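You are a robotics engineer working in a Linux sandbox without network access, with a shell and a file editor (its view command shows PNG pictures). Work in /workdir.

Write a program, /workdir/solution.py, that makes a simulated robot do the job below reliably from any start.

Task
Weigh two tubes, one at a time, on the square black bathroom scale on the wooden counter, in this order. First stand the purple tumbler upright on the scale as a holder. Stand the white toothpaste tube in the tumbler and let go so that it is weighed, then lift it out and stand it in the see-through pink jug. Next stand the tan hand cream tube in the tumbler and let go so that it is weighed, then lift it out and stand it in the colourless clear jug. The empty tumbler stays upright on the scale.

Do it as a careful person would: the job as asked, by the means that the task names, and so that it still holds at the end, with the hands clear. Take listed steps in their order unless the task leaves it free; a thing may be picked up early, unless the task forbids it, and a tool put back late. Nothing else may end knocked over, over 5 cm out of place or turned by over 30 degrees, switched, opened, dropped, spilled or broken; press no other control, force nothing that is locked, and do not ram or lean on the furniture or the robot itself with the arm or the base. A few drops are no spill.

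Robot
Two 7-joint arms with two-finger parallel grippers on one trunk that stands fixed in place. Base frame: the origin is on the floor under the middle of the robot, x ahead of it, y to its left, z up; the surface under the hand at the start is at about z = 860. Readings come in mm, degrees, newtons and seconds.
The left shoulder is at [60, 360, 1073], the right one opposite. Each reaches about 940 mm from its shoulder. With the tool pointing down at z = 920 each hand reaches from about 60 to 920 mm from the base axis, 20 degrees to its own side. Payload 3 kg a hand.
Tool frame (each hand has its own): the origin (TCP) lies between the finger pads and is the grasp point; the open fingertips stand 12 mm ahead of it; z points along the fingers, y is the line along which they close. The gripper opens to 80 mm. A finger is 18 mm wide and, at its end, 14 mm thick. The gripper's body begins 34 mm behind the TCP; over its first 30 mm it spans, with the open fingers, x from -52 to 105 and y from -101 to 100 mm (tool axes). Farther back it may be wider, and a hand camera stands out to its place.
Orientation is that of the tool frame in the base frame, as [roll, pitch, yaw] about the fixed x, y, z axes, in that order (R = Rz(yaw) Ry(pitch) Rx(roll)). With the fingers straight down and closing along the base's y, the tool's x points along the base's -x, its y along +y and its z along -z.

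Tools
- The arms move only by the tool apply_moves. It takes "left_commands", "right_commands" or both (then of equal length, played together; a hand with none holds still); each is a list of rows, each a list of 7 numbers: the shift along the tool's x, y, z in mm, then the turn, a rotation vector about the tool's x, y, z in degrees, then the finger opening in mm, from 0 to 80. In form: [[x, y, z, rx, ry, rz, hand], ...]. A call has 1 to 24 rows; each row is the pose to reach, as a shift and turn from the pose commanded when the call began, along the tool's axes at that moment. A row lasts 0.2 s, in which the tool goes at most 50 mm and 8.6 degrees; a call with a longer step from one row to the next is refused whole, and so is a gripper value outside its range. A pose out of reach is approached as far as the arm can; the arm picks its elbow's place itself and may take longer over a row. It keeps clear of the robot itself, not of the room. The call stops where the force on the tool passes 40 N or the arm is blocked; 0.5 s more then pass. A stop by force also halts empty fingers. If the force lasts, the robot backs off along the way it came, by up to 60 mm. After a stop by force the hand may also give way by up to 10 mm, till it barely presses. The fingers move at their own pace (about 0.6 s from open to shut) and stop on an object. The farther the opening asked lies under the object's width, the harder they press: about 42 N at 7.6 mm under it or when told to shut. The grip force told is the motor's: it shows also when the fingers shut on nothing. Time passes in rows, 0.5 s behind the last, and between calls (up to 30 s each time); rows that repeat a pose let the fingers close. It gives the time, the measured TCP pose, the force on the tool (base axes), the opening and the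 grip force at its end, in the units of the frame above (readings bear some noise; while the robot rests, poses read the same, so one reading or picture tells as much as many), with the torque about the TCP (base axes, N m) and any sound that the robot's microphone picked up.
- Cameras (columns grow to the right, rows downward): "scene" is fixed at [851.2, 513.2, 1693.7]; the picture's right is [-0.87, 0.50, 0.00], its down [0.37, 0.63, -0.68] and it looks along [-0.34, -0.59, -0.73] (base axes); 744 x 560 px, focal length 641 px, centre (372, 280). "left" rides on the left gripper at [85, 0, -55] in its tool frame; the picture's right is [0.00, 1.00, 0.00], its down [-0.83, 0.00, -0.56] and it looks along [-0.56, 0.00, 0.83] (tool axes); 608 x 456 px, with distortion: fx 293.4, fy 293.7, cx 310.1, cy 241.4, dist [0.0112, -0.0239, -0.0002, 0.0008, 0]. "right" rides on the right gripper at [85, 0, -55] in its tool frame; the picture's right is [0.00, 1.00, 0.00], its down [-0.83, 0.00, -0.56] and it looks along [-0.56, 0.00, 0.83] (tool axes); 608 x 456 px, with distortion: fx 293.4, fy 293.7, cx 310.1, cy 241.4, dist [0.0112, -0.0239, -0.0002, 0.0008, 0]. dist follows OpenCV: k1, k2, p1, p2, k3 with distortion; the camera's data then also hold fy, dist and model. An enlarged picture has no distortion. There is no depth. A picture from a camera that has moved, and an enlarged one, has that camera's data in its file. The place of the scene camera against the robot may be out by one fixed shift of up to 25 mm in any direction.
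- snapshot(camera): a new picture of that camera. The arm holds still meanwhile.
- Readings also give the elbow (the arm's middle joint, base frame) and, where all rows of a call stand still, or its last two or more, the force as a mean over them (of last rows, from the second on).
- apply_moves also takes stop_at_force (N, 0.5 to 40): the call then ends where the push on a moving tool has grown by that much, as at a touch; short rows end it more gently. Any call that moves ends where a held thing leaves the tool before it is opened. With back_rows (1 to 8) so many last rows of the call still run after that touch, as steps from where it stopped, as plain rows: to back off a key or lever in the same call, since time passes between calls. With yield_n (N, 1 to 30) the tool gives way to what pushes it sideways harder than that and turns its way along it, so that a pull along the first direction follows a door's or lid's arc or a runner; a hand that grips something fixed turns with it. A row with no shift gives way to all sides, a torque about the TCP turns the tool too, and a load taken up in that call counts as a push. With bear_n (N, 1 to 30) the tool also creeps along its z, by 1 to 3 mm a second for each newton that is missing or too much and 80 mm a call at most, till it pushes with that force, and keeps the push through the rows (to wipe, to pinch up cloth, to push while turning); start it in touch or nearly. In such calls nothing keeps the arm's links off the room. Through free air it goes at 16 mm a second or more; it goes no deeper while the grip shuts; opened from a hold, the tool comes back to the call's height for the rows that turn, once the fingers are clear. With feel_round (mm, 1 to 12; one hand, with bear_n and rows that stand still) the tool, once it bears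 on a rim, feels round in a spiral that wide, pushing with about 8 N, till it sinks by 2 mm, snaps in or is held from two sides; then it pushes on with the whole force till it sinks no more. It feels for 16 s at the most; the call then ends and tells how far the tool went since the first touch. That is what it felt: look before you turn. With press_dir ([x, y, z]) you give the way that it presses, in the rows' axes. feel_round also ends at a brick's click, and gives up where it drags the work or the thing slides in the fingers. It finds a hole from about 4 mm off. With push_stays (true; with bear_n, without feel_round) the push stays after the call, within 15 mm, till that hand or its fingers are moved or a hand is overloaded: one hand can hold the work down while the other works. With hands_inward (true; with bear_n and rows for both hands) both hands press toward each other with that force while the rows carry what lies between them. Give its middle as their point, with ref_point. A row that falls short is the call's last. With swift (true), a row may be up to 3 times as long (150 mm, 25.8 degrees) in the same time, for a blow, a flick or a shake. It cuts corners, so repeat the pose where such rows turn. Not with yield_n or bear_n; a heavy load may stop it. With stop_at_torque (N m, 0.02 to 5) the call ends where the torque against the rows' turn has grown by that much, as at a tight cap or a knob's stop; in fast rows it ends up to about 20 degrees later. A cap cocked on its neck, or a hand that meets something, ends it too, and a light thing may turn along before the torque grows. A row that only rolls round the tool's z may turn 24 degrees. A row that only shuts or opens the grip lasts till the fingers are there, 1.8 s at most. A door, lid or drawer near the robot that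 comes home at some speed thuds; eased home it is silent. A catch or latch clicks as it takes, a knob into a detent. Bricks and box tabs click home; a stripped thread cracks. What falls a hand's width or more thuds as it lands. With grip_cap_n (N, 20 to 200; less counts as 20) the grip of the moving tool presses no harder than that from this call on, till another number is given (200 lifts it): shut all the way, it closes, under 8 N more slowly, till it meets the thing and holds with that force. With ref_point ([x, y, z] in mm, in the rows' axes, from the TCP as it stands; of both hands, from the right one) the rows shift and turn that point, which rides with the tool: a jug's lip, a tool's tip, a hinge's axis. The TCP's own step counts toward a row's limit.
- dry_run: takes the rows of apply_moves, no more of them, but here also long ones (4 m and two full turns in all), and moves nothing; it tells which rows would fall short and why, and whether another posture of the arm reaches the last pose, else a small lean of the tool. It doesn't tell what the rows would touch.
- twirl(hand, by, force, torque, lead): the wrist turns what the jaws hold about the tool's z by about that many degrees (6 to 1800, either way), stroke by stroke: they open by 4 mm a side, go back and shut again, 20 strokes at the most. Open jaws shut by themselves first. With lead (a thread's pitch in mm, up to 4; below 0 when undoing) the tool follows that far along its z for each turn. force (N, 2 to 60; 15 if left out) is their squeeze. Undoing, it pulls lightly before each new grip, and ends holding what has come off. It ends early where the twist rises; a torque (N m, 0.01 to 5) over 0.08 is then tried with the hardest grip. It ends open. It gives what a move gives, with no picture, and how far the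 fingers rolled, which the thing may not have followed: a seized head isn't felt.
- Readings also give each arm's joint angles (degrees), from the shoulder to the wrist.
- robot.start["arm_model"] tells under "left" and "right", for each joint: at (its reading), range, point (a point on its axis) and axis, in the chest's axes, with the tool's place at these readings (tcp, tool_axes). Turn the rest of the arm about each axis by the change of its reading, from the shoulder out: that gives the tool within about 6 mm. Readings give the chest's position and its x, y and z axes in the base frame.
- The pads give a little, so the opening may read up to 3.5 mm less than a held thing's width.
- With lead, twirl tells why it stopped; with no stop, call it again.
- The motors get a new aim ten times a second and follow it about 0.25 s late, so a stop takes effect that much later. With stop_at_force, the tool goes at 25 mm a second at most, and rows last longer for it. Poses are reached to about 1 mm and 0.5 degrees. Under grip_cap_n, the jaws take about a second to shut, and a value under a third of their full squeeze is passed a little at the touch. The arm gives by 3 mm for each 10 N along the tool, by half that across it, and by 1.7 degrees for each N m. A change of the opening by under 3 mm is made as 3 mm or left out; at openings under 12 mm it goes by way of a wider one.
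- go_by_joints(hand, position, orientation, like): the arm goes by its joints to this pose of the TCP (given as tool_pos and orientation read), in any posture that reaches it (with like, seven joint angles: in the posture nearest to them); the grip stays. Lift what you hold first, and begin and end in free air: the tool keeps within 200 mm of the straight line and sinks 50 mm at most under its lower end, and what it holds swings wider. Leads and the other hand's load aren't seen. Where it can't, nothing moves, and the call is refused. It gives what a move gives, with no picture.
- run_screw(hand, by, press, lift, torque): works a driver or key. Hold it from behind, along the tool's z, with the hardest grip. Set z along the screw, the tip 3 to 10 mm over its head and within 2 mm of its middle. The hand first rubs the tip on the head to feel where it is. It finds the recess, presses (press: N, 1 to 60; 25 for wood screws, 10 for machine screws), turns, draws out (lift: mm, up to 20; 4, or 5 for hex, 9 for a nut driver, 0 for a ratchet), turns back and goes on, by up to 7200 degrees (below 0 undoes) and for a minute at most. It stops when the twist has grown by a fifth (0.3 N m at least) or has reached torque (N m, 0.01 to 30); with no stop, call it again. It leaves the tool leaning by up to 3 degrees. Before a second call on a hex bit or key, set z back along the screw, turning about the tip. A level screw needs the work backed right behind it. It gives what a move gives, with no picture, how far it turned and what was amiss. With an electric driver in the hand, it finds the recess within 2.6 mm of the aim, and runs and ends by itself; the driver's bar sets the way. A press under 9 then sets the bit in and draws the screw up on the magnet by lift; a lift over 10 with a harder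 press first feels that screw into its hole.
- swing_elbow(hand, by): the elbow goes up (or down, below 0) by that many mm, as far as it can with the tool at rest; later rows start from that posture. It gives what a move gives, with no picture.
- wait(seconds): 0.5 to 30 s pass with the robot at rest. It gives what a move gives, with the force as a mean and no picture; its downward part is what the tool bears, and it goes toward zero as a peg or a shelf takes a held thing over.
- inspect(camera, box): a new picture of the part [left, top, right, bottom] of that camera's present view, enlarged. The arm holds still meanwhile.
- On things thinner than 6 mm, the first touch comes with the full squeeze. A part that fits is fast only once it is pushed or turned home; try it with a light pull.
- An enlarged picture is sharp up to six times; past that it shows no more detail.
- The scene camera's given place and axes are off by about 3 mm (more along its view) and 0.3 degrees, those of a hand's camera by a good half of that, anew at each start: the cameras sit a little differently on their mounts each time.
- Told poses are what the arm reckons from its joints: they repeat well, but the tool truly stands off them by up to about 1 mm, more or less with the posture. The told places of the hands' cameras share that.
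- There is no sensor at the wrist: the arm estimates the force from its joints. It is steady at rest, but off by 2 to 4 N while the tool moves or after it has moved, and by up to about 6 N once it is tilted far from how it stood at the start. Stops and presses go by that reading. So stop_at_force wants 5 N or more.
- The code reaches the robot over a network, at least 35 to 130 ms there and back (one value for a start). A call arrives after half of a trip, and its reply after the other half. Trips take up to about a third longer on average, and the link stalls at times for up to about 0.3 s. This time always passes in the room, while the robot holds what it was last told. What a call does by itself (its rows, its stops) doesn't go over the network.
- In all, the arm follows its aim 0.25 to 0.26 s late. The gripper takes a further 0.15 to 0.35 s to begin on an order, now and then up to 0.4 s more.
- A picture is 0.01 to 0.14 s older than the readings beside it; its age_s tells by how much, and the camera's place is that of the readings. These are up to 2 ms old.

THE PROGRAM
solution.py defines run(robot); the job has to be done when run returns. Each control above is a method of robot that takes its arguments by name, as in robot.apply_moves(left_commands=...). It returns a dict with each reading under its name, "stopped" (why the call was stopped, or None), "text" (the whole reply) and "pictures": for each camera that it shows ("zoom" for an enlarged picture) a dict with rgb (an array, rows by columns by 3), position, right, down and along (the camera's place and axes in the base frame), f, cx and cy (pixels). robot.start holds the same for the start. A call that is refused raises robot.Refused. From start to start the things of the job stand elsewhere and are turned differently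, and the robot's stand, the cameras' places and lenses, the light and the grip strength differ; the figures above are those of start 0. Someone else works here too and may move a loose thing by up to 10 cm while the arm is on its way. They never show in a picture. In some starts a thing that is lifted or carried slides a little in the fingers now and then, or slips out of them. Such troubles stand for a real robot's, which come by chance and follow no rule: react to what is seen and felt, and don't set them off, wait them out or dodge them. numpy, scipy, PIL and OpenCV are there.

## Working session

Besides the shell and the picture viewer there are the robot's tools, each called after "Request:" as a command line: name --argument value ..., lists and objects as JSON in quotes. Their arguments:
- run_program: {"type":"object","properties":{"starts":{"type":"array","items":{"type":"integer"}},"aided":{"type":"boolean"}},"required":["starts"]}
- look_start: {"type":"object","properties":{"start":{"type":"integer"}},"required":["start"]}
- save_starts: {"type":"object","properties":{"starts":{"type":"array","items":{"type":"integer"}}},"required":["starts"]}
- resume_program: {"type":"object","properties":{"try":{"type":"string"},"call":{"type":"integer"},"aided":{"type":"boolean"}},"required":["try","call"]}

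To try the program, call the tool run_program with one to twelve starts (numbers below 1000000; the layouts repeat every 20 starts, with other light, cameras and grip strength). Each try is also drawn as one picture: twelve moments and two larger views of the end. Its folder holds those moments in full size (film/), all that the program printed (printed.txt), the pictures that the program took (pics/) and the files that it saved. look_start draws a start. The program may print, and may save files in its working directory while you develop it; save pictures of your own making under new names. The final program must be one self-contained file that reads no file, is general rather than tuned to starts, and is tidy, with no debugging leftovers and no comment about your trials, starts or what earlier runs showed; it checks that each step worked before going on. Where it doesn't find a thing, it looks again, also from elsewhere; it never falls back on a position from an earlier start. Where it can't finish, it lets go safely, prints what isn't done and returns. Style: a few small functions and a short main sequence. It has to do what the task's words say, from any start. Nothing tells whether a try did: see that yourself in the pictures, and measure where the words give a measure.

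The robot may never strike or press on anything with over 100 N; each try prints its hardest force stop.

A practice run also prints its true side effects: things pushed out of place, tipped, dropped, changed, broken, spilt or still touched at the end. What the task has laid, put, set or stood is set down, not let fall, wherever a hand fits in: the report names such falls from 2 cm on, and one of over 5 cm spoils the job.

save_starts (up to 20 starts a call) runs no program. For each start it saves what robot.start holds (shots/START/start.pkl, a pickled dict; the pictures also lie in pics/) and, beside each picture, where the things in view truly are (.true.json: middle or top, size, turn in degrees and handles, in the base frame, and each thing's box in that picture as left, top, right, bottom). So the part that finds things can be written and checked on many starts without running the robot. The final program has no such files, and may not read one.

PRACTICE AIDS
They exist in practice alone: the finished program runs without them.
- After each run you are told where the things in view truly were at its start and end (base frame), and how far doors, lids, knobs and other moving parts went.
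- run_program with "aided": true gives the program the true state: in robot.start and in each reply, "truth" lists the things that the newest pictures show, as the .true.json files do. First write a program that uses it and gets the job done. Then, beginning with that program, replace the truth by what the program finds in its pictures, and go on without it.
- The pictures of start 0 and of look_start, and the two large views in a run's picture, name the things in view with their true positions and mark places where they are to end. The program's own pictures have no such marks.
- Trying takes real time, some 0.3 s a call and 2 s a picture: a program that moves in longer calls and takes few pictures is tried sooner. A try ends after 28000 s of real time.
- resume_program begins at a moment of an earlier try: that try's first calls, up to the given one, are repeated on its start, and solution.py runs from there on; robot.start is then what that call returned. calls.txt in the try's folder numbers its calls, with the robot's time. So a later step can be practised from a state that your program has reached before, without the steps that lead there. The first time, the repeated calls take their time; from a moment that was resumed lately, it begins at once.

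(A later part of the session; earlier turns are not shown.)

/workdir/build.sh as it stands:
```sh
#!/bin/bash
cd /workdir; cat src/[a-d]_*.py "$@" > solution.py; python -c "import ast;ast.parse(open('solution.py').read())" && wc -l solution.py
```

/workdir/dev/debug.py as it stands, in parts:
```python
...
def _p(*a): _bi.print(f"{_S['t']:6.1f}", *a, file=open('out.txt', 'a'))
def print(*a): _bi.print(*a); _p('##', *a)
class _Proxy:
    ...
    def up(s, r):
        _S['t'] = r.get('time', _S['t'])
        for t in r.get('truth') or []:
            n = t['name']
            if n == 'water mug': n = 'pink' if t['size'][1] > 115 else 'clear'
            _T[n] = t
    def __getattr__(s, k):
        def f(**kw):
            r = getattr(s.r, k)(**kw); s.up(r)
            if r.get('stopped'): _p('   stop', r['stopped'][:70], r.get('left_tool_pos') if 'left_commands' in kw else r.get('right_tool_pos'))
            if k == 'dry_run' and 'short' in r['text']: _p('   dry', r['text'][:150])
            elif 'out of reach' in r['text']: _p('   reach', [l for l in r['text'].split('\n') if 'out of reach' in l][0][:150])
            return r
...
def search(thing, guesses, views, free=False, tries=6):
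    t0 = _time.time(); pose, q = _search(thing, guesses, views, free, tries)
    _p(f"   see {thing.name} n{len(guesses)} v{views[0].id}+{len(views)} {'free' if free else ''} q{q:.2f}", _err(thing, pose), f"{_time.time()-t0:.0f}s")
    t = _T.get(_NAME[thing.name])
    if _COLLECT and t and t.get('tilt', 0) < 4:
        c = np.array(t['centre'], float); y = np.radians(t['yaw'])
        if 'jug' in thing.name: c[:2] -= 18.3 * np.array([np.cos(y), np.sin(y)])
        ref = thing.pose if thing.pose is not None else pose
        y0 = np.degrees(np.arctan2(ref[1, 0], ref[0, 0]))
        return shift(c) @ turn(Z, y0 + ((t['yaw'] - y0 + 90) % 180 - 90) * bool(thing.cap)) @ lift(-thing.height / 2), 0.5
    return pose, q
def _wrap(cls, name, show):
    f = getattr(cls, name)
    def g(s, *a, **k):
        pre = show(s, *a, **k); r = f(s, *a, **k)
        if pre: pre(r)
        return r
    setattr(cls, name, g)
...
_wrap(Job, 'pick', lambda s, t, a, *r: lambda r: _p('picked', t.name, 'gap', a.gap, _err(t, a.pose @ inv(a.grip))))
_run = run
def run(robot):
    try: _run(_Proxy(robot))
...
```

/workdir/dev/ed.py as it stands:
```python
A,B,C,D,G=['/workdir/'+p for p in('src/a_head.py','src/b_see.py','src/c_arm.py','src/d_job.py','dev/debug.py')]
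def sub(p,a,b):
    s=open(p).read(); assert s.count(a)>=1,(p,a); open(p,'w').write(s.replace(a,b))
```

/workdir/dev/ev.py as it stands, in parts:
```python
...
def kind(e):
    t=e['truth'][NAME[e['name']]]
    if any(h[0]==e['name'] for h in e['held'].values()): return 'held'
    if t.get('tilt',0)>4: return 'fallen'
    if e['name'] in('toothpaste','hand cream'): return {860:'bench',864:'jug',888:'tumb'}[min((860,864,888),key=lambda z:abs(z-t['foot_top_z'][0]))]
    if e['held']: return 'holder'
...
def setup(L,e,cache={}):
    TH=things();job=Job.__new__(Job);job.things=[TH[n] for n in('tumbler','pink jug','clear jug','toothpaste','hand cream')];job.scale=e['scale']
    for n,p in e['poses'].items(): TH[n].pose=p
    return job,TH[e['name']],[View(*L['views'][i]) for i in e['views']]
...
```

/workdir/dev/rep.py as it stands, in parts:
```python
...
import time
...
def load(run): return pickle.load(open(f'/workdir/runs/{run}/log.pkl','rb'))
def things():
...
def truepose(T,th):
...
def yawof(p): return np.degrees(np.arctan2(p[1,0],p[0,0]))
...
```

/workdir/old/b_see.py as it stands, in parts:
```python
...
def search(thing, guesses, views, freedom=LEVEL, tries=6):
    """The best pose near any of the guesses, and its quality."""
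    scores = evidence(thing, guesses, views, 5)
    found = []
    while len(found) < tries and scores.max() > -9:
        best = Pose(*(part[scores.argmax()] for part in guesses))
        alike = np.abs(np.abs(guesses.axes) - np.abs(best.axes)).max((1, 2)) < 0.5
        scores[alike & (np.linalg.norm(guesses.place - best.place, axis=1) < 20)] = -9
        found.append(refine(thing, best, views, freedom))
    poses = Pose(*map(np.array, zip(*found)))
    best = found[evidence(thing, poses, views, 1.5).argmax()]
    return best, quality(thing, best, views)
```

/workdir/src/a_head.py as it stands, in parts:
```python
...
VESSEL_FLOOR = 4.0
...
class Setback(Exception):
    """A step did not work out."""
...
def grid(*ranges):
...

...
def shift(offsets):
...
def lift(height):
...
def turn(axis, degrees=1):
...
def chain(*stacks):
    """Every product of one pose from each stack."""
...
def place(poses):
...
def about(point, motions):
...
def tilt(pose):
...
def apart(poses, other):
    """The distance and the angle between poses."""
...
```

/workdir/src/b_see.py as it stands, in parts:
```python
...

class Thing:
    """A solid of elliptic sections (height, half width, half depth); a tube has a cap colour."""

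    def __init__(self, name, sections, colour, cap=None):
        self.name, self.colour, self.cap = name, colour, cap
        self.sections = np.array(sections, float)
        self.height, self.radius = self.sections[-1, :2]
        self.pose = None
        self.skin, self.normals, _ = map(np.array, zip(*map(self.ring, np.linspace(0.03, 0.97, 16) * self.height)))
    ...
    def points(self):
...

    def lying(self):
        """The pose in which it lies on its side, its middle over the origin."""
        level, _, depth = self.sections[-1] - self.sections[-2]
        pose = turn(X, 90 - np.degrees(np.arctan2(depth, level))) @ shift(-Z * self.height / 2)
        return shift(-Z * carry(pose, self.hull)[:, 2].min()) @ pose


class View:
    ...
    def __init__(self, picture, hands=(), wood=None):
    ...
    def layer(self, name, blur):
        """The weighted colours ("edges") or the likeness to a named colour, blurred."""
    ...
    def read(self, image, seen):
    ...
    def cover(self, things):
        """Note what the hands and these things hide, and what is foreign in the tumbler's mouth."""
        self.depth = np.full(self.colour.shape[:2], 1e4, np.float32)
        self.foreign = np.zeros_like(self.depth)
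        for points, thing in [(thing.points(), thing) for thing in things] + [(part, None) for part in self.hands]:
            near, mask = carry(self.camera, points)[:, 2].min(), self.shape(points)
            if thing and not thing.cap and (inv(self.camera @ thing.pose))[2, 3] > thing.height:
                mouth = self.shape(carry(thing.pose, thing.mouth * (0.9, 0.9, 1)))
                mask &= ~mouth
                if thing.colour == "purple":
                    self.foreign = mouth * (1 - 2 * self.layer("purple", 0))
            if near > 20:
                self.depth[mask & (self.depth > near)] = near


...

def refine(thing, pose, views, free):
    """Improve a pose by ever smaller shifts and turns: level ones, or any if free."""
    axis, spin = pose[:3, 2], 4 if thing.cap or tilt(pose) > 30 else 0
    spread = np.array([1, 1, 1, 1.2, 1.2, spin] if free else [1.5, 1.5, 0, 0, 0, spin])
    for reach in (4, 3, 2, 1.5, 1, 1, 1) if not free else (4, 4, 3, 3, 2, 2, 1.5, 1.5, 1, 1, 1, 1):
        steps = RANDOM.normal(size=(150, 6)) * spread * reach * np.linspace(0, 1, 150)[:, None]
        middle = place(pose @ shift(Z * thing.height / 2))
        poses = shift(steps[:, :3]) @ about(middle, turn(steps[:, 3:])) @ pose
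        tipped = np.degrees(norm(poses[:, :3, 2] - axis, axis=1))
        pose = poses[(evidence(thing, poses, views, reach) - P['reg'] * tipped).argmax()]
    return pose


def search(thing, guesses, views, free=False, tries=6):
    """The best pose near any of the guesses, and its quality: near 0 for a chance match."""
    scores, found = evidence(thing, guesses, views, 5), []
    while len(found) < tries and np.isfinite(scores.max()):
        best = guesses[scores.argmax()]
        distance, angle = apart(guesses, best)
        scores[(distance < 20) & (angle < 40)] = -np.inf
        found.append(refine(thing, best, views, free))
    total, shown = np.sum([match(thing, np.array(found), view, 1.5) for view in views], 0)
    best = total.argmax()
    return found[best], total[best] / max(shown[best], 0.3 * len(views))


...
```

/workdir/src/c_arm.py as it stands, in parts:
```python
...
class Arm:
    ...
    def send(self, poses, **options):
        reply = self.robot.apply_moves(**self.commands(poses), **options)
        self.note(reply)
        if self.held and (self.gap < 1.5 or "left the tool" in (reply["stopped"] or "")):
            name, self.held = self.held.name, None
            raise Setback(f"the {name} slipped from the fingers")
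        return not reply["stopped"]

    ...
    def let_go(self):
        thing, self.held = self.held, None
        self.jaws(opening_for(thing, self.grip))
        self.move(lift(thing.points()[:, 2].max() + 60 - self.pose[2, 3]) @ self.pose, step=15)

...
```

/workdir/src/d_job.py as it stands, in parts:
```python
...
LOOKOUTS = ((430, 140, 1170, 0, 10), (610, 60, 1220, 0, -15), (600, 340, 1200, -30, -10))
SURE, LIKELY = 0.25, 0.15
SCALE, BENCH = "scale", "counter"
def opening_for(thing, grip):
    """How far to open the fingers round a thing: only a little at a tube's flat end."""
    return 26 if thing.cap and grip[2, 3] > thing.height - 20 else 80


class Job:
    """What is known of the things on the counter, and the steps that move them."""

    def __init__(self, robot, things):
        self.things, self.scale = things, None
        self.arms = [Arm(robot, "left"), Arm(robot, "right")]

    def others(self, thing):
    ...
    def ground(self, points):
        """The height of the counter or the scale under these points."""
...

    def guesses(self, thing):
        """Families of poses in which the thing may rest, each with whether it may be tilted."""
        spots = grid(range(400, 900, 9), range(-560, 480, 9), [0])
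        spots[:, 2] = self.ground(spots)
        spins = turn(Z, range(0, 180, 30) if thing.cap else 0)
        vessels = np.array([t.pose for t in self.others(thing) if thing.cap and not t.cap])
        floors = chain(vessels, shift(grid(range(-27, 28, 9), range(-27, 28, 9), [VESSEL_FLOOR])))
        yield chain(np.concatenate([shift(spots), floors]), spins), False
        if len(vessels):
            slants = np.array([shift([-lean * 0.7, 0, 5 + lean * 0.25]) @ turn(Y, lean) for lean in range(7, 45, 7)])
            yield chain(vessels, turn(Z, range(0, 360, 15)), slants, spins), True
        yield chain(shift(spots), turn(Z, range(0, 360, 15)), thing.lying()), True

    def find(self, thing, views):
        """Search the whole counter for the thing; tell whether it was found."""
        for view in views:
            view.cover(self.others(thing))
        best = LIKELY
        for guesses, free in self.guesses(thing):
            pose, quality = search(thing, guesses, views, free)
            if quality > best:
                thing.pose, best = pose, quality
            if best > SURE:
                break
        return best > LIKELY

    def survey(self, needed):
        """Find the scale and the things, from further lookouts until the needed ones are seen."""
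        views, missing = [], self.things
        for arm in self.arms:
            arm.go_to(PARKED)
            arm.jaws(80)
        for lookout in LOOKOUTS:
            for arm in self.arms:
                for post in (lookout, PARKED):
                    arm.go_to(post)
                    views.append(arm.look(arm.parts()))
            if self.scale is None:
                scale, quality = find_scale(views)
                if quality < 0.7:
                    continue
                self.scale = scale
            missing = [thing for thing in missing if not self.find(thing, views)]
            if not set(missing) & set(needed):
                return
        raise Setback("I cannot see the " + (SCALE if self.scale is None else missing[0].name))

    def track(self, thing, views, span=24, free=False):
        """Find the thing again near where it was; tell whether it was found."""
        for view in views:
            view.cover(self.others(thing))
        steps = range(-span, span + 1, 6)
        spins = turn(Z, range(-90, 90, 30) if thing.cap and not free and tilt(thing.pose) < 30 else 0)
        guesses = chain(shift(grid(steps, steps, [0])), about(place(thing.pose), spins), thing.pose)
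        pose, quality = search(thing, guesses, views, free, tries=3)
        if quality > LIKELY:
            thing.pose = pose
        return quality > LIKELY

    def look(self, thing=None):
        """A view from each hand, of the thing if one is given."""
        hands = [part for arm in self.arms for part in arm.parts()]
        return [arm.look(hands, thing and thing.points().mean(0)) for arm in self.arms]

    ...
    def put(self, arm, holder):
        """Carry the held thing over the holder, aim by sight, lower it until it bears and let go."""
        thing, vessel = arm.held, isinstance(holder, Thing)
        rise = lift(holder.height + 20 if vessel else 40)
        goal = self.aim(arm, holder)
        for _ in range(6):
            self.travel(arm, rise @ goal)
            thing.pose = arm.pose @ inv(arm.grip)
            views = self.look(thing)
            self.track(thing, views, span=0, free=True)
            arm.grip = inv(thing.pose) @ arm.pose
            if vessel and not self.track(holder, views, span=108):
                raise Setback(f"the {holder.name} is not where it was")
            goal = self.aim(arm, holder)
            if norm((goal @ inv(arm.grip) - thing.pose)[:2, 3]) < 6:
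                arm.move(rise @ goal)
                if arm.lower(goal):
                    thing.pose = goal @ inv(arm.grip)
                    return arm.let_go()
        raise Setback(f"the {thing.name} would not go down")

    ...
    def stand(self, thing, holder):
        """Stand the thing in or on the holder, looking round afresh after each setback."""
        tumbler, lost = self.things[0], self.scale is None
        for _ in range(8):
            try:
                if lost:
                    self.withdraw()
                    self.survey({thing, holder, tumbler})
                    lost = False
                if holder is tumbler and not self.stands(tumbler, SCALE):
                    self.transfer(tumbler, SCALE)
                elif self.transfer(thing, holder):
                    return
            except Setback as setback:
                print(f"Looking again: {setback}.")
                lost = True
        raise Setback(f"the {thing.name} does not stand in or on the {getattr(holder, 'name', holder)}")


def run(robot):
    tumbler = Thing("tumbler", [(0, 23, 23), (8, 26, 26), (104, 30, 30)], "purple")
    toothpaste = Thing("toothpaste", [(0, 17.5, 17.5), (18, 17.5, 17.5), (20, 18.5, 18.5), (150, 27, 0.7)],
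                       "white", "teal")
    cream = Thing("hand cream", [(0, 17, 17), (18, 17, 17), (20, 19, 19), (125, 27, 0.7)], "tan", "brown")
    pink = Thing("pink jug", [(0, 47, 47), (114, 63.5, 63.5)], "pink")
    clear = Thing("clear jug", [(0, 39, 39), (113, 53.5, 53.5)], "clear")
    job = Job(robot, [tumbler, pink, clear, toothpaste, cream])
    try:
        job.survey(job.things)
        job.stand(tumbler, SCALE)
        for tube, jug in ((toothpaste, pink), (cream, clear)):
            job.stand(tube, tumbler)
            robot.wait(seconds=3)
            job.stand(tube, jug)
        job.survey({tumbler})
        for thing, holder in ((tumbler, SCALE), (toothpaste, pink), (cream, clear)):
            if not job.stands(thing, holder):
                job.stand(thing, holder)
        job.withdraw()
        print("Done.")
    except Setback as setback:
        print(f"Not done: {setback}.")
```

```bash
cd /workdir/dev && python - <<'EOF'
from ed import *
sub(B,'''def refine(thing, pose, views, free):
    """Improve a pose by ever smaller shifts and turns: level ones, or any if free."""
    axis, spin = pose[:3, 2], 4 if thing.cap or tilt(pose) > 30 else 0
    spread = np.array([1, 1, 1, 1.2, 1.2, spin] if free else [1.5, 1.5, 0, 0, 0, spin])
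    for reach in (4, 3, 2, 1.5, 1, 1, 1) if not free else (4, 4, 3, 3, 2, 2, 1.5, 1.5, 1, 1, 1, 1):
''','''def refine(thing, pose, views, freedom):
    """Improve a pose by ever smaller shifts and turns, tipping it only for a clear gain."""
    axis, spread = pose[:3, 2], np.multiply(freedom, [1] * 5 + [bool(thing.cap) or tilt(pose) > 30])
    for reach in np.geomspace(4, 1, 2 * np.count_nonzero(freedom)):
''')
sub(B,"views, free=False, tries=6","views, freedom, tries=6")
sub(B,"refine(thing, best, views, free)","refine(thing, best, views, freedom)")
sub(B,"class Thing:",'''# How far a fit may shift and turn a thing in one step.
FIXED, LEVEL, FREE = (0,) * 6, (1.5, 1.5, 0, 0, 0, 4), (1, 1, 1, 1.2, 1.2, 3)


class Thing:''')
sub(G,"def search(thing, guesses, views, free=False, tries=6):","def search(thing, guesses, views, free, tries=6):")
sub(G,"{'free' if free else ''}","{'free' if free is FREE else 'fix' if free is FIXED else ''}")
sub(D,"return 26 if","return 36 if")
s=open(D).read()
a=s.index("    def guesses(self");b=s.index("    def survey(self")
s=s[:a]+'''    def guesses(self, thing):
        """Families of poses in which the thing may rest, each with its freedom."""
        spots = grid(range(400, 900, 9), range(-560, 480, 9), [0])
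        spots[:, 2] = self.ground(spots)
        spins = turn(Z, range(0, 180, 30) if thing.cap else 0)
        jugs = np.array([jug.pose for jug in self.jugs if thing.cap and jug.pose is not None])
        floors = chain(jugs, shift(grid(range(-27, 28, 9), range(-27, 28, 9), [VESSEL_FLOOR])))
        yield chain(np.concatenate([shift(spots), floors]), spins), LEVEL
        if thing.cap and self.tumbler.pose is not None:
            yield chain(self.tumbler.pose, lift(VESSEL_FLOOR), turn(Z, range(0, 180, 5))), FIXED
        if len(jugs):
            slants = [shift([-lean * 0.7, 0, 5 + lean * 0.25]) @ turn(Y, lean) for lean in range(7, 45, 7)]
            yield chain(jugs, turn(Z, range(0, 360, 15)), np.array(slants), spins), FREE
        yield chain(shift(spots), turn(Z, range(0, 360, 15)), thing.lying()), FREE

    def find(self, thing, views):
        """Search the whole counter for the thing; tell whether it was found."""
        for view in views:
            view.cover(self.others(thing))
        best = LIKELY
        for guesses, freedom in self.guesses(thing):
            pose, quality = search(thing, guesses, views, freedom)
            if quality > best and (freedom is FIXED or not self.in_tumbler(thing, pose)):
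                thing.pose, best = pose, quality
            if best > SURE:
                break
        return best > LIKELY

    def in_tumbler(self, thing, pose):
        if not thing.cap or self.tumbler.pose is None:
            return False
        local = place(inv(self.tumbler.pose) @ pose)
        return norm(local[:2]) < 35 and local[2] < 50

'''+s[b:]
a=s.index("    def track(self");b=s.index("    def look(self")
s=s[:a]+'''    def track(self, thing, views, span=24, freedom=LEVEL):
        """Find the thing again near where it was; tell whether it was found."""
        if self.in_tumbler(thing, thing.pose):
            before = self.tumbler.pose
            if not self.track(self.tumbler, views):
                return False
            if apart(before, self.tumbler.pose)[0] > 8:
                thing.pose = shift(place(self.tumbler.pose - before)) @ thing.pose
            span, freedom = 0, FIXED
        for view in views:
            view.cover(self.others(thing))
        steps = range(-span, span + 1, 6)
        spins = turn(Z, range(-90, 90, 30) if span and thing.cap and tilt(thing.pose) < 30 else 0)
        guesses = chain(shift(grid(steps, steps, [0])), about(place(thing.pose), spins), thing.pose)
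        pose, quality = search(thing, guesses, views, freedom, tries=3)
        if quality > LIKELY:
            thing.pose = pose
        return quality > LIKELY

'''+s[b:]
s=s.replace("span=0, free=True","span=0, freedom=FREE")
s=s.replace('''    def __init__(self, robot, things):
        self.things, self.scale = things, None
''','''    def __init__(self, robot, tumbler, jugs, tubes):
        self.tumbler, self.jugs, self.things, self.scale = tumbler, jugs, [tumbler, *jugs, *tubes], None
''').replace("Job(robot, [tumbler, pink, clear, toothpaste, cream])","Job(robot, tumbler, (pink, clear), (toothpaste, cream))").replace("self.things[0], self.scale is None","self.tumbler, False")
open(D,'w').write(s)
sub('ev.py',"job.scale=e['scale']","job.scale=e['scale'];job.tumbler=job.things[0];job.jugs=job.things[1:3]\n    if e['k'].pop('free',0): e['k']['freedom']=FREE\n    if 'freedom' in e['k']: e['k']['freedom']=FREE")
EOF
cat > t2.py <<'EOF'
from ev import *
for run in sorted(glob.glob('/workdir/runs/008_*')):
    run=run.split('/')[-1];L=load(run);out=[]
    for i,e in enumerate(L['events']):
        if e['kind']=='track' and kind(e)=='tumb':
            job,th,V=setup(L,e);tp=truepose(e['truth'],th)
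            job.track(job.tumbler,V)
            for v in V: v.cover(job.others(th))
            p,q=search(th,chain(job.tumbler.pose, lift(VESSEL_FLOOR), turn(Z, range(0, 180, 5))),V,FIXED)
            out.append(f"{e['name'][0]} q{q:.2f} d{norm(place(p-tp)[:2]):.0f} y{(yawof(p)-yawof(tp)+90)%180-90:.0f}")
        if e['kind']=='track' and e['name']=='tumbler' and kind(e)=='free' and i<7:
            job,th,V=setup(L,e);th=job.things[4]
            for v in V: v.cover(job.others(th))
            p,q=search(th,chain(job.tumbler.pose, lift(VESSEL_FLOOR), turn(Z, range(0, 180, 5))),V,FIXED);out.append(f'empty {q:.2f}')
    print(run[4:],*out,sep='|')
EOF
python t2.py; python ev.py '008_*' | grep "tumb"
```

```text
start11|empty -0.82|empty -0.67|t q0.35 d2 y-2|t q0.31 d1 y-2|t q0.27 d2 y18|h q0.45 d1 y2|h q0.48 d1 y-8|h q0.47 d1 y-3
start14|empty -0.69|empty -0.67|t q0.36 d2 y-13|t q0.52 d2 y-8|t q0.57 d0 y-8|h q0.40 d3 y-7|h q0.18 d4 y8|h q0.32 d3 y-7
start19|empty -0.71|empty -0.53|t q0.34 d1 y12|t q0.57 d2 y7|t q0.64 d2 y7|h q0.30 d2 y-4|h q0.54 d4 y-4|h q0.64 d4 y-4
start2|empty 0.04|t q0.37 d2 y9|t q0.56 d1 y9|t q0.67 d1 y9|h q0.55 d2 y-0
start5|empty -0.89|empty -0.89|t q0.31 d3 y-8|t q0.31 d3 y-8|t q0.28 d3 y-8|h q0.68 d2 y-2|h q0.70 d2 y-2|h q0.78 d2 y-2
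start8|empty -0.96|empty -0.54|t q0.34 d3 y-10|t q0.21 d3 y-5|t q0.22 d2 y-15|h q0.15 d1 y16|h q0.42 d2 y-9|h q0.68 d2 y-4
hand  tumb    n 16 q min 0.18 med 0.38 foot 0.0/1.4 top 0.0/1.4 z 0.0/0.5 yaw 0.0/0.0 tilt 0.0/0.0 worst start14:24 start11:23
tooth tumb    n 18 q min 0.14 med 0.33 foot 0.0/1.0 top 0.0/1.0 z 0.0/0.0 yaw 0.0/0.0 tilt 0.0/0.0 worst start8:15 start11:13
tumbl free    n 18 q min 0.40 med 0.53 foot 1.5/4.3 top 1.5/4.3 z 0.0/0.0 yaw 0.0/0.0 tilt 0.0/0.0 worst start19:5 start5:8
tumbl held    n  6 q min 0.50 med 0.59 foot 2.7/4.5 top 2.1/4.9 z 0.9/2.8 yaw 0.0/0.0 tilt 0.5/1.3 worst start8:7 start5:7
tumbl holder  n 12 q min 0.48 med 0.55 foot 2.5/3.9 top 3.2/6.1 z 0.0/0.0 yaw 0.0/0.0 tilt 0.0/0.0 worst start14:12 start8:12
```

```bash
cd /workdir/dev && python - <<'EOF'
from ed import *
sub(B,'mouth * (1 - 2 * self.layer("purple", 0))','mouth * (1.4 - 2 * self.layer("purple", 0))')
EOF
cat > t3.py <<'EOF'
from ev import *
def one(run):
    run=run.split('/')[-1];L=load(run);out=[]
    es=[e for e in L['events'] if e['kind']=='find']
    for e in es[:5]+es[-2:]:
        job,th,V=setup(L,e)
        for t in job.things: t.pose=truepose(e['truth'],t)
        tp=th.pose
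        for v in V: v.cover(job.others(th))
        s=f"{e['name'][:4]}"
        for k,(g,fr) in enumerate(job.guesses(th)):
            if k==0: p,q=search(th,g,V,fr);s+=f" {q:.2f}/{norm(place(p-tp)):.0f}"
            if k and ('jug' in e['name'] or e['views'][0]>10): continue
            g=g[norm(place(g@lift(th.height/2))-place(tp@lift(th.height/2)),axis=1)>110]
            if len(g): p,q=search(th,g,V,fr);s+=f" F{q:.2f}"+(f"{place(p)[:2].round().astype(int)}" if q>.2 else '')
        out.append(s)
    print(run[4:],*out,sep=' | ',flush=True)
mp.Pool(2).map(one,sorted(glob.glob('/workdir/runs/'+sys.argv[1])),1)
EOF
time python t3.py '008_*'
```

```text
start14 | tumb 0.53/1 F-0.08 F-0.01 | pink 0.37/2 F-0.24 | clea 0.31/2 F-0.03 | toot 0.53/1 F0.13 F0.28[737 205] F0.12 | hand 0.44/1 F0.26[548  68] F-0.75 F0.11 F0.16 | toot 0.45/3 F0.13 | hand 0.55/3 F0.11
start11 | tumb 0.53/2 F-0.14 F-0.07 | pink 0.38/2 F-0.17 | clea 0.38/2 F0.03 | toot 0.57/2 F0.25[616 238] F0.26[640 241] F0.17 | hand 0.42/1 F0.07 F-0.74 F0.08 F0.27[643  34] | toot 0.49/2 F0.11 | hand 0.54/4 F0.09
start2 | tumb 0.56/2 F-0.06 F0.01 | pink 0.43/1 F-0.23 | clea 0.36/2 F-0.02 | toot 0.54/0 F0.17 F-0.57 F0.25[741 230] F0.22[ 333 -497] | hand 0.48/1 F0.22[528  81] F-0.82 F0.06 F0.18 | toot 0.49/2 F0.18 | hand 0.80/8 F0.03
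start19 | tumb 0.48/1 F-0.09 F0.01 | pink 0.42/5 F-0.21 | clea 0.35/5 F0.05 | toot 0.47/2 F0.07 F0.27[642 172] F0.11 | hand 0.31/3 F0.07 F-0.70 F0.13 F0.22[647 237] | toot 0.48/4 F0.23[617 208] | hand 0.47/6 F0.08
Still running in the background as job /tmp/bash_jobs.1000/1f219d0817e0 (pid 2582).
```

```bash
kill -- -$(cat /tmp/bash_jobs.1000/1f219d0817e0/pid); cd /workdir/dev && python - <<'EOF'
from ed import *
sub(D,'''        spots[:, 2] = self.ground(spots)
''','''        spots[:, 2] = self.ground(spots)
        for other in self.others(thing) if thing.cap else ():
            spots = spots[norm(spots - other.points().mean(0) * (1, 1, 0) - spots * Z, axis=1) > other.radius + 8]
'''.replace("norm(spots - other.points().mean(0) * (1, 1, 0) - spots * Z, axis=1)","norm((spots - other.middle())[:, :2], axis=1)"))
sub(D,"if quality > best and (freedom is FIXED or not self.in_tumbler(thing, pose)):","if quality > best:")
sub(D,"thing and thing.points().mean(0)","thing and thing.middle()")
sub(B,"    def lying(self):","    def middle(self):\n        return place(self.pose @ lift(self.height / 2))\n\n    def lying(self):")
sub(D,"SURE, LIKELY = 0.25, 0.15","SURE, LIKELY = 0.33, 0.18")
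sub(C,'''            name, self.held = self.held.name, None
            raise Setback(f"the {name} slipped from the fingers")''','''            thing, self.held, self.held.pose = self.held, None, None
            raise Setback(f"the {thing.name} slipped from the fingers")'''.replace("thing, self.held, self.held.pose = self.held, None, None","thing, self.held = self.held, None\n            thing.pose = None"))
sub(D,"views, missing = [], self.things","views, missing = [], sorted(self.things, key=lambda thing: bool(thing.cap) and thing not in needed)")
sub(D,"else missing[0].name","else next(t for t in missing if t in needed).name")
sub(G,'''            r = getattr(s.r, k)(**kw); s.up(r)
''','''            if k == 'apply_moves' and _S.get('drop') and 'stop_at_force' not in kw:
                (key, rows), = [(a, b) for a, b in kw.items() if a.endswith('_commands')]
                if rows[0][6] == 0 and len(rows) > 3:
                    n = int(_S.pop('drop') * len(rows)); rows = [r[:6] + [0 if i < n else 80] for i, r in enumerate(rows)][:n + 4]
                    s.r.apply_moves(**{key: rows}); kw = {key: [[0] * 7] * 4}; _p('DROP', n, len(rows))
            r = getattr(s.r, k)(**kw); s.up(r)
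''')
sub(G,"_run = run\n",'''_DROPS = {}
def _arm_drop(s, arm, holder):
    key = (arm.held.name, getattr(holder, 'name', holder))
    if key in _DROPS: _S['drop'] = _DROPS.pop(key)
_wrap(Job, 'put', _arm_drop)
_run = run
''')
EOF
cat > drops.py <<'EOF'
import random as _rd
_DROPS.update({k: _rd.uniform(0.35, 0.9) for k in [('tumbler', 'scale'), ('toothpaste', 'tumbler'), ('hand cream', 'clear jug')]})
EOF
cd .. && ./build.sh dev/debug.py dev/drops.py
```

```text
833 solution.py
```

Request:
run_program --starts '[1,3,4,6]' --aided true

```text
start 1: the program ran to its end; ended at 812 s after 418 calls; force stops 0; side effects: hand cream tube is still touched; picture: runs/009_start1/film.png
truly, at the start (base frame, mm): tumbler middle [655.0, -91.0, 912.0], turned -80.0 degrees; bathroom scale pan top [672.0, -300.0, 884.0], turned 90.0 degrees; toothpaste tube middle [670.0, 108.0, 935.0], turned -101.0 degrees; water mug middle [800.0, -22.0, 917.0], turned 90.0 degrees; hand cream tube middle [587.0, 187.0, 922.0], turned -47.0 degrees; water mug middle [724.0, 257.0, 917.0], turned 90.0 degrees; bathroom scale middle [690.0, -300.0, 872.0], turned 90.0 degrees
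truly, at the end (base frame, mm): tumbler middle [607.0, -217.0, 936.0], turned -165.0 degrees; bathroom scale pan top [672.0, -300.0, 884.0], turned 90.0 degrees; toothpaste tube middle [805.0, -42.0, 939.0], turned -151.0 degrees; water mug middle [803.0, -22.0, 917.0], turned 90.0 degrees; hand cream tube middle [621.0, 279.0, 923.0], turned -48.0 degrees; water mug middle [724.0, 257.0, 917.0], turned 90.0 degrees; label printer print button middle [700.0, 438.0, 901.0], slid to -0.0 (shut 0.0, open 2.0); label printer switch middle [700.0, 485.0, 903.0], turned to 0.0 degrees (shut 0.0, open 24.0); label printer middle [740.0, 460.0, 880.0], turned -90.0 degrees; label printer tape lid middle [776.0, 460.0, 905.0], turned to -0.0 degrees (shut 0.0, open 100.0); carbon monoxide alarm test button middle [710.0, 672.0, 891.0], slid to -0.0 (shut 0.0, open 2.0); shoe dryer timer middle [950.0, 10.0, 958.0], turned to 0.0 degrees (shut 0.0, open 180.0); carbon monoxide alarm middle [739.0, 680.0, 875.0], turned -90.0 degrees; labels drawer middle [797.0, 70.0, 650.0], slid to 0.0 (shut 0.0, open 465.0); carbon monoxide alarm battery lid middle [768.0, 680.0, 888.0], turned to -0.0 degrees (shut 0.0, open 120.0); sewing drawer middle [804.0, 567.0, 688.0], slid to 0.0 (shut 0.0, open 465.0)
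truly, parts that move: label printer switch turns from 0 (shut) to 24 (open) degrees: 0 at the start, 0 to 0 on the way, 0 at the end; label printer print button slides from 0 (shut) to 2 (open) mm: -0 at the start, -0 to -0 on the way, -0 at the end; shoe dryer timer turns from 0 (shut) to 180 (open) degrees: 0 at the start, 0 to 0 on the way, 0 at the end; dehumidifier switch turns from 0 (shut) to 24 (open) degrees: -0 at the start, -0 to -0 on the way, -0 at the end; labels drawer slides from 0 (shut) to 465 (open) mm: 0 at the start, 0 to 0 on the way, 0 at the end; label printer tape lid turns from 0 (shut) to 100 (open) degrees: -0 at the start, -0 to -0 on the way, -0 at the end; carbon monoxide alarm test button slides from 0 (shut) to 2 (open) mm: -0 at the start, -0 to -0 on the way, -0 at the end; carbon monoxide alarm battery lid turns from 0 (shut) to 120 (open) degrees: -0 at the start, -0 to -0 on the way, -0 at the end
Looking again: the tumbler slipped from the fingers.
Looking again: there is no way to grip the tumbler.
Looking again: the toothpaste slipped from the fingers.
Looking again: there is no room to set the hand cream down.
Looking again: there is no room to set the hand cream down.
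Looking again: there is no room to set the hand cream down.
Looking again: there is no room to set the hand cream down.
Looking again: there is no room to set the hand cream down.
Looking again: there is no room to set the hand cream down.
Looking again: there is no room to set the hand cream down.
Looking again: there is no room to set the hand cream down.
Not done: the hand cream does not stand in or on the tumbler.

start 3: the program ran to its end; ended at 442 s after 142 calls; force stops 0; side effects: pink mug was pushed out of place; picture: runs/009_start3/film.png
truly, at the start (base frame, mm): tumbler middle [546.0, -27.0, 912.0], turned 86.0 degrees; bathroom scale pan top [622.0, -250.0, 884.0], turned 90.0 degrees; toothpaste tube middle [537.0, 117.0, 935.0], turned -92.0 degrees; water mug middle [750.0, 28.0, 917.0], turned 90.0 degrees; hand cream tube middle [529.0, 263.0, 922.0], turned 6.0 degrees; water mug middle [699.0, 201.0, 917.0], turned -90.0 degrees; bathroom scale middle [640.0, -250.0, 872.0], turned 90.0 degrees; label printer print button middle [650.0, 488.0, 901.0], slid to -0.0 (shut 0.0, open 2.0); dehumidifier switch middle [942.0, -215.0, 1128.0], turned to -0.0 degrees (shut 0.0, open 24.0); label printer switch middle [649.0, 535.0, 903.0], turned to 0.0 degrees (shut 0.0, open 24.0); label printer tape lid middle [726.0, 510.0, 905.0], turned to -0.0 degrees (shut 0.0, open 100.0); label printer middle [690.0, 510.0, 880.0], turned -90.0 degrees; polishing pad middle [845.0, -200.0, 875.0]; open beeswax tin middle [830.0, -330.0, 871.0], turned -90.0 degrees
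truly, at the end (base frame, mm): tumbler middle [606.0, -214.0, 936.0], turned 85.0 degrees; bathroom scale pan top [622.0, -250.0, 884.0], turned 90.0 degrees; toothpaste tube middle [698.0, 95.0, 873.0], turned 112.0 degrees; water mug middle [762.0, 30.0, 917.0], turned 59.0 degrees; hand cream tube middle [529.0, 263.0, 922.0], turned 6.0 degrees; water mug middle [699.0, 201.0, 917.0], turned -90.0 degrees; label printer switch middle [649.0, 535.0, 903.0], turned to 0.0 degrees (shut 0.0, open 24.0); label printer print button middle [650.0, 488.0, 901.0], slid to -0.0 (shut 0.0, open 2.0); label printer middle [690.0, 510.0, 880.0], turned -90.0 degrees; label printer tape lid middle [726.0, 510.0, 905.0], turned to -0.0 degrees (shut 0.0, open 100.0)
truly, parts that move: label printer print button slides from 0 (shut) to 2 (open) mm: -0 at the start, -0 to -0 on the way, -0 at the end; dehumidifier switch turns from 0 (shut) to 24 (open) degrees: -0 at the start, -0 to -0 on the way, -0 at the end; label printer switch turns from 0 (shut) to 24 (open) degrees: 0 at the start, 0 to 0 on the way, 0 at the end; label printer tape lid turns from 0 (shut) to 100 (open) degrees: -0 at the start, -0 to -0 on the way, -0 at the end; shoe dryer timer turns from 0 (shut) to 180 (open) degrees: 0 at the start, 0 to 0 on the way, 0 at the end; labels drawer slides from 0 (shut) to 465 (open) mm: 0 at the start, 0 to 0 on the way, 0 at the end
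Looking again: the tumbler slipped from the fingers.
Looking again: the toothpaste slipped from the fingers.
Looking again: there is no way to grip the toothpaste.
Looking again: there is no way to grip the toothpaste.
Looking again: there is no way to grip the toothpaste.
Looking again: there is no way to grip the toothpaste.
Looking again: there is no way to grip the toothpaste.
Looking again: there is no way to grip the toothpaste.
Looking again: there is no way to grip the toothpaste.
Not done: the toothpaste does not stand in or on the tumbler.

start 4: the program ran to its end; ended at 678 s after 277 calls; force stops 0; side effects: hand cream tube on the floor; picture: runs/009_start4/film.png
truly, at the start (base frame, mm): tumbler middle [595.0, -97.0, 912.0], turned 168.0 degrees; bathroom scale pan top [672.0, -300.0, 884.0], turned 90.0 degrees; toothpaste tube middle [585.0, 53.0, 935.0], turned 44.0 degrees; water mug middle [800.0, -22.0, 917.0], turned 90.0 degrees; hand cream tube middle [574.0, 137.0, 922.0], turned -165.0 degrees; water mug middle [747.0, 189.0, 917.0], turned 80.0 degrees; bathroom scale middle [690.0, -300.0, 872.0], turned 90.0 degrees; dehumidifier switch middle [992.0, -265.0, 1128.0], turned to -0.0 degrees (shut 0.0, open 24.0); label printer print button middle [700.0, 438.0, 901.0], slid to -0.0 (shut 0.0, open 2.0); label printer switch middle [699.0, 485.0, 903.0], turned to 0.0 degrees (shut 0.0, open 24.0)
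truly, at the end (base frame, mm): tumbler middle [609.0, -217.0, 936.0], turned 167.0 degrees; bathroom scale pan top [672.0, -300.0, 884.0], turned 90.0 degrees; toothpaste tube middle [791.0, -40.0, 939.0], turned -155.0 degrees; water mug middle [800.0, -22.0, 917.0], turned 90.0 degrees; hand cream tube middle [170.0, -312.0, 13.0], turned 165.0 degrees; water mug middle [747.0, 189.0, 917.0], turned 80.0 degrees; label printer switch middle [699.0, 485.0, 903.0], turned to 0.0 degrees (shut 0.0, open 24.0); label printer print button middle [700.0, 438.0, 901.0], slid to -0.0 (shut 0.0, open 2.0)
truly, parts that move: dehumidifier switch turns from 0 (shut) to 24 (open) degrees: -0 at the start, -0 to -0 on the way, -0 at the end; label printer print button slides from 0 (shut) to 2 (open) mm: -0 at the start, -0 to -0 on the way, -0 at the end; label printer switch turns from 0 (shut) to 24 (open) degrees: 0 at the start, 0 to 0 on the way, 0 at the end; shoe dryer timer turns from 0 (shut) to 180 (open) degrees: 0 at the start, 0 to 0 on the way, 0 at the end; labels drawer slides from 0 (shut) to 465 (open) mm: 0 at the start, 0 to 0 on the way, 0 at the end; label printer tape lid turns from 0 (shut) to 100 (open) degrees: -0 at the start, -0 to -0 on the way, -0 at the end
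Looking again: the tumbler slipped from the fingers.
Looking again: the toothpaste slipped from the fingers.
Looking again: the hand cream slipped from the fingers.
Looking again: there is no way to grip the hand cream.
Looking again: there is no way to grip the hand cream.
Looking again: there is no way to grip the hand cream.
Looking again: there is no way to grip the hand cream.
Looking again: the hand cream is not where it was.
Looking again: there is no way to grip the hand cream.
Looking again: there is no way to grip the hand cream.
Not done: the hand cream does not stand in or on the clear jug.

start 6: the program ran to its end; ended at 436 s after 142 calls; force stops 0; side effects: none; picture: runs/009_start6/film.png
truly, at the start (base frame, mm): tumbler middle [575.0, -66.0, 912.0], turned -120.0 degrees; bathroom scale pan top [672.0, -300.0, 884.0], turned 90.0 degrees; toothpaste tube middle [601.0, 59.0, 935.0], turned -115.0 degrees; water mug middle [772.0, 9.0, 917.0], turned -83.0 degrees; hand cream tube middle [598.0, 152.0, 922.0], turned 63.0 degrees; water mug middle [786.0, 236.0, 917.0], turned 91.0 degrees; dehumidifier switch middle [992.0, -265.0, 1128.0], turned to -0.0 degrees (shut 0.0, open 24.0); bathroom scale middle [690.0, -300.0, 872.0], turned 90.0 degrees; polishing pad middle [895.0, -250.0, 875.0]; label printer print button middle [700.0, 438.0, 901.0], slid to -0.0 (shut 0.0, open 2.0); open beeswax tin middle [880.0, -380.0, 871.0], turned -90.0 degrees
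truly, at the end (base frame, mm): tumbler middle [612.0, -215.0, 936.0], turned -119.0 degrees; bathroom scale pan top [672.0, -300.0, 884.0], turned 90.0 degrees; toothpaste tube middle [570.0, -110.0, 873.0], turned 119.0 degrees; water mug middle [772.0, 9.0, 917.0], turned -83.0 degrees; hand cream tube middle [598.0, 152.0, 922.0], turned 63.0 degrees; water mug middle [786.0, 236.0, 917.0], turned 91.0 degrees; label printer switch middle [699.0, 485.0, 903.0], turned to 0.0 degrees (shut 0.0, open 24.0); label printer print button middle [700.0, 438.0, 901.0], slid to -0.0 (shut 0.0, open 2.0)
truly, parts that move: dehumidifier switch turns from 0 (shut) to 24 (open) degrees: -0 at the start, -0 to -0 on the way, -0 at the end; label printer print button slides from 0 (shut) to 2 (open) mm: -0 at the start, -0 to -0 on the way, -0 at the end; label printer switch turns from 0 (shut) to 24 (open) degrees: 0 at the start, 0 to 0 on the way, 0 at the end; shoe dryer timer turns from 0 (shut) to 180 (open) degrees: 0 at the start, 0 to 0 on the way, 0 at the end; labels drawer slides from 0 (shut) to 465 (open) mm: 0 at the start, 0 to 0 on the way, 0 at the end; label printer tape lid turns from 0 (shut) to 100 (open) degrees: -0 at the start, -0 to -0 on the way, -0 at the end
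Looking again: the tumbler slipped from the fingers.
Looking again: the toothpaste slipped from the fingers.
Looking again: there is no way to grip the toothpaste.
Looking again: there is no way to grip the toothpaste.
Looking again: there is no way to grip the toothpaste.
Looking again: there is no way to grip the toothpaste.
Looking again: there is no way to grip the toothpaste.
Looking again: there is no way to grip the toothpaste.
Looking again: there is no way to grip the toothpaste.
Not done: the toothpaste does not stand in or on the tumbler.
```

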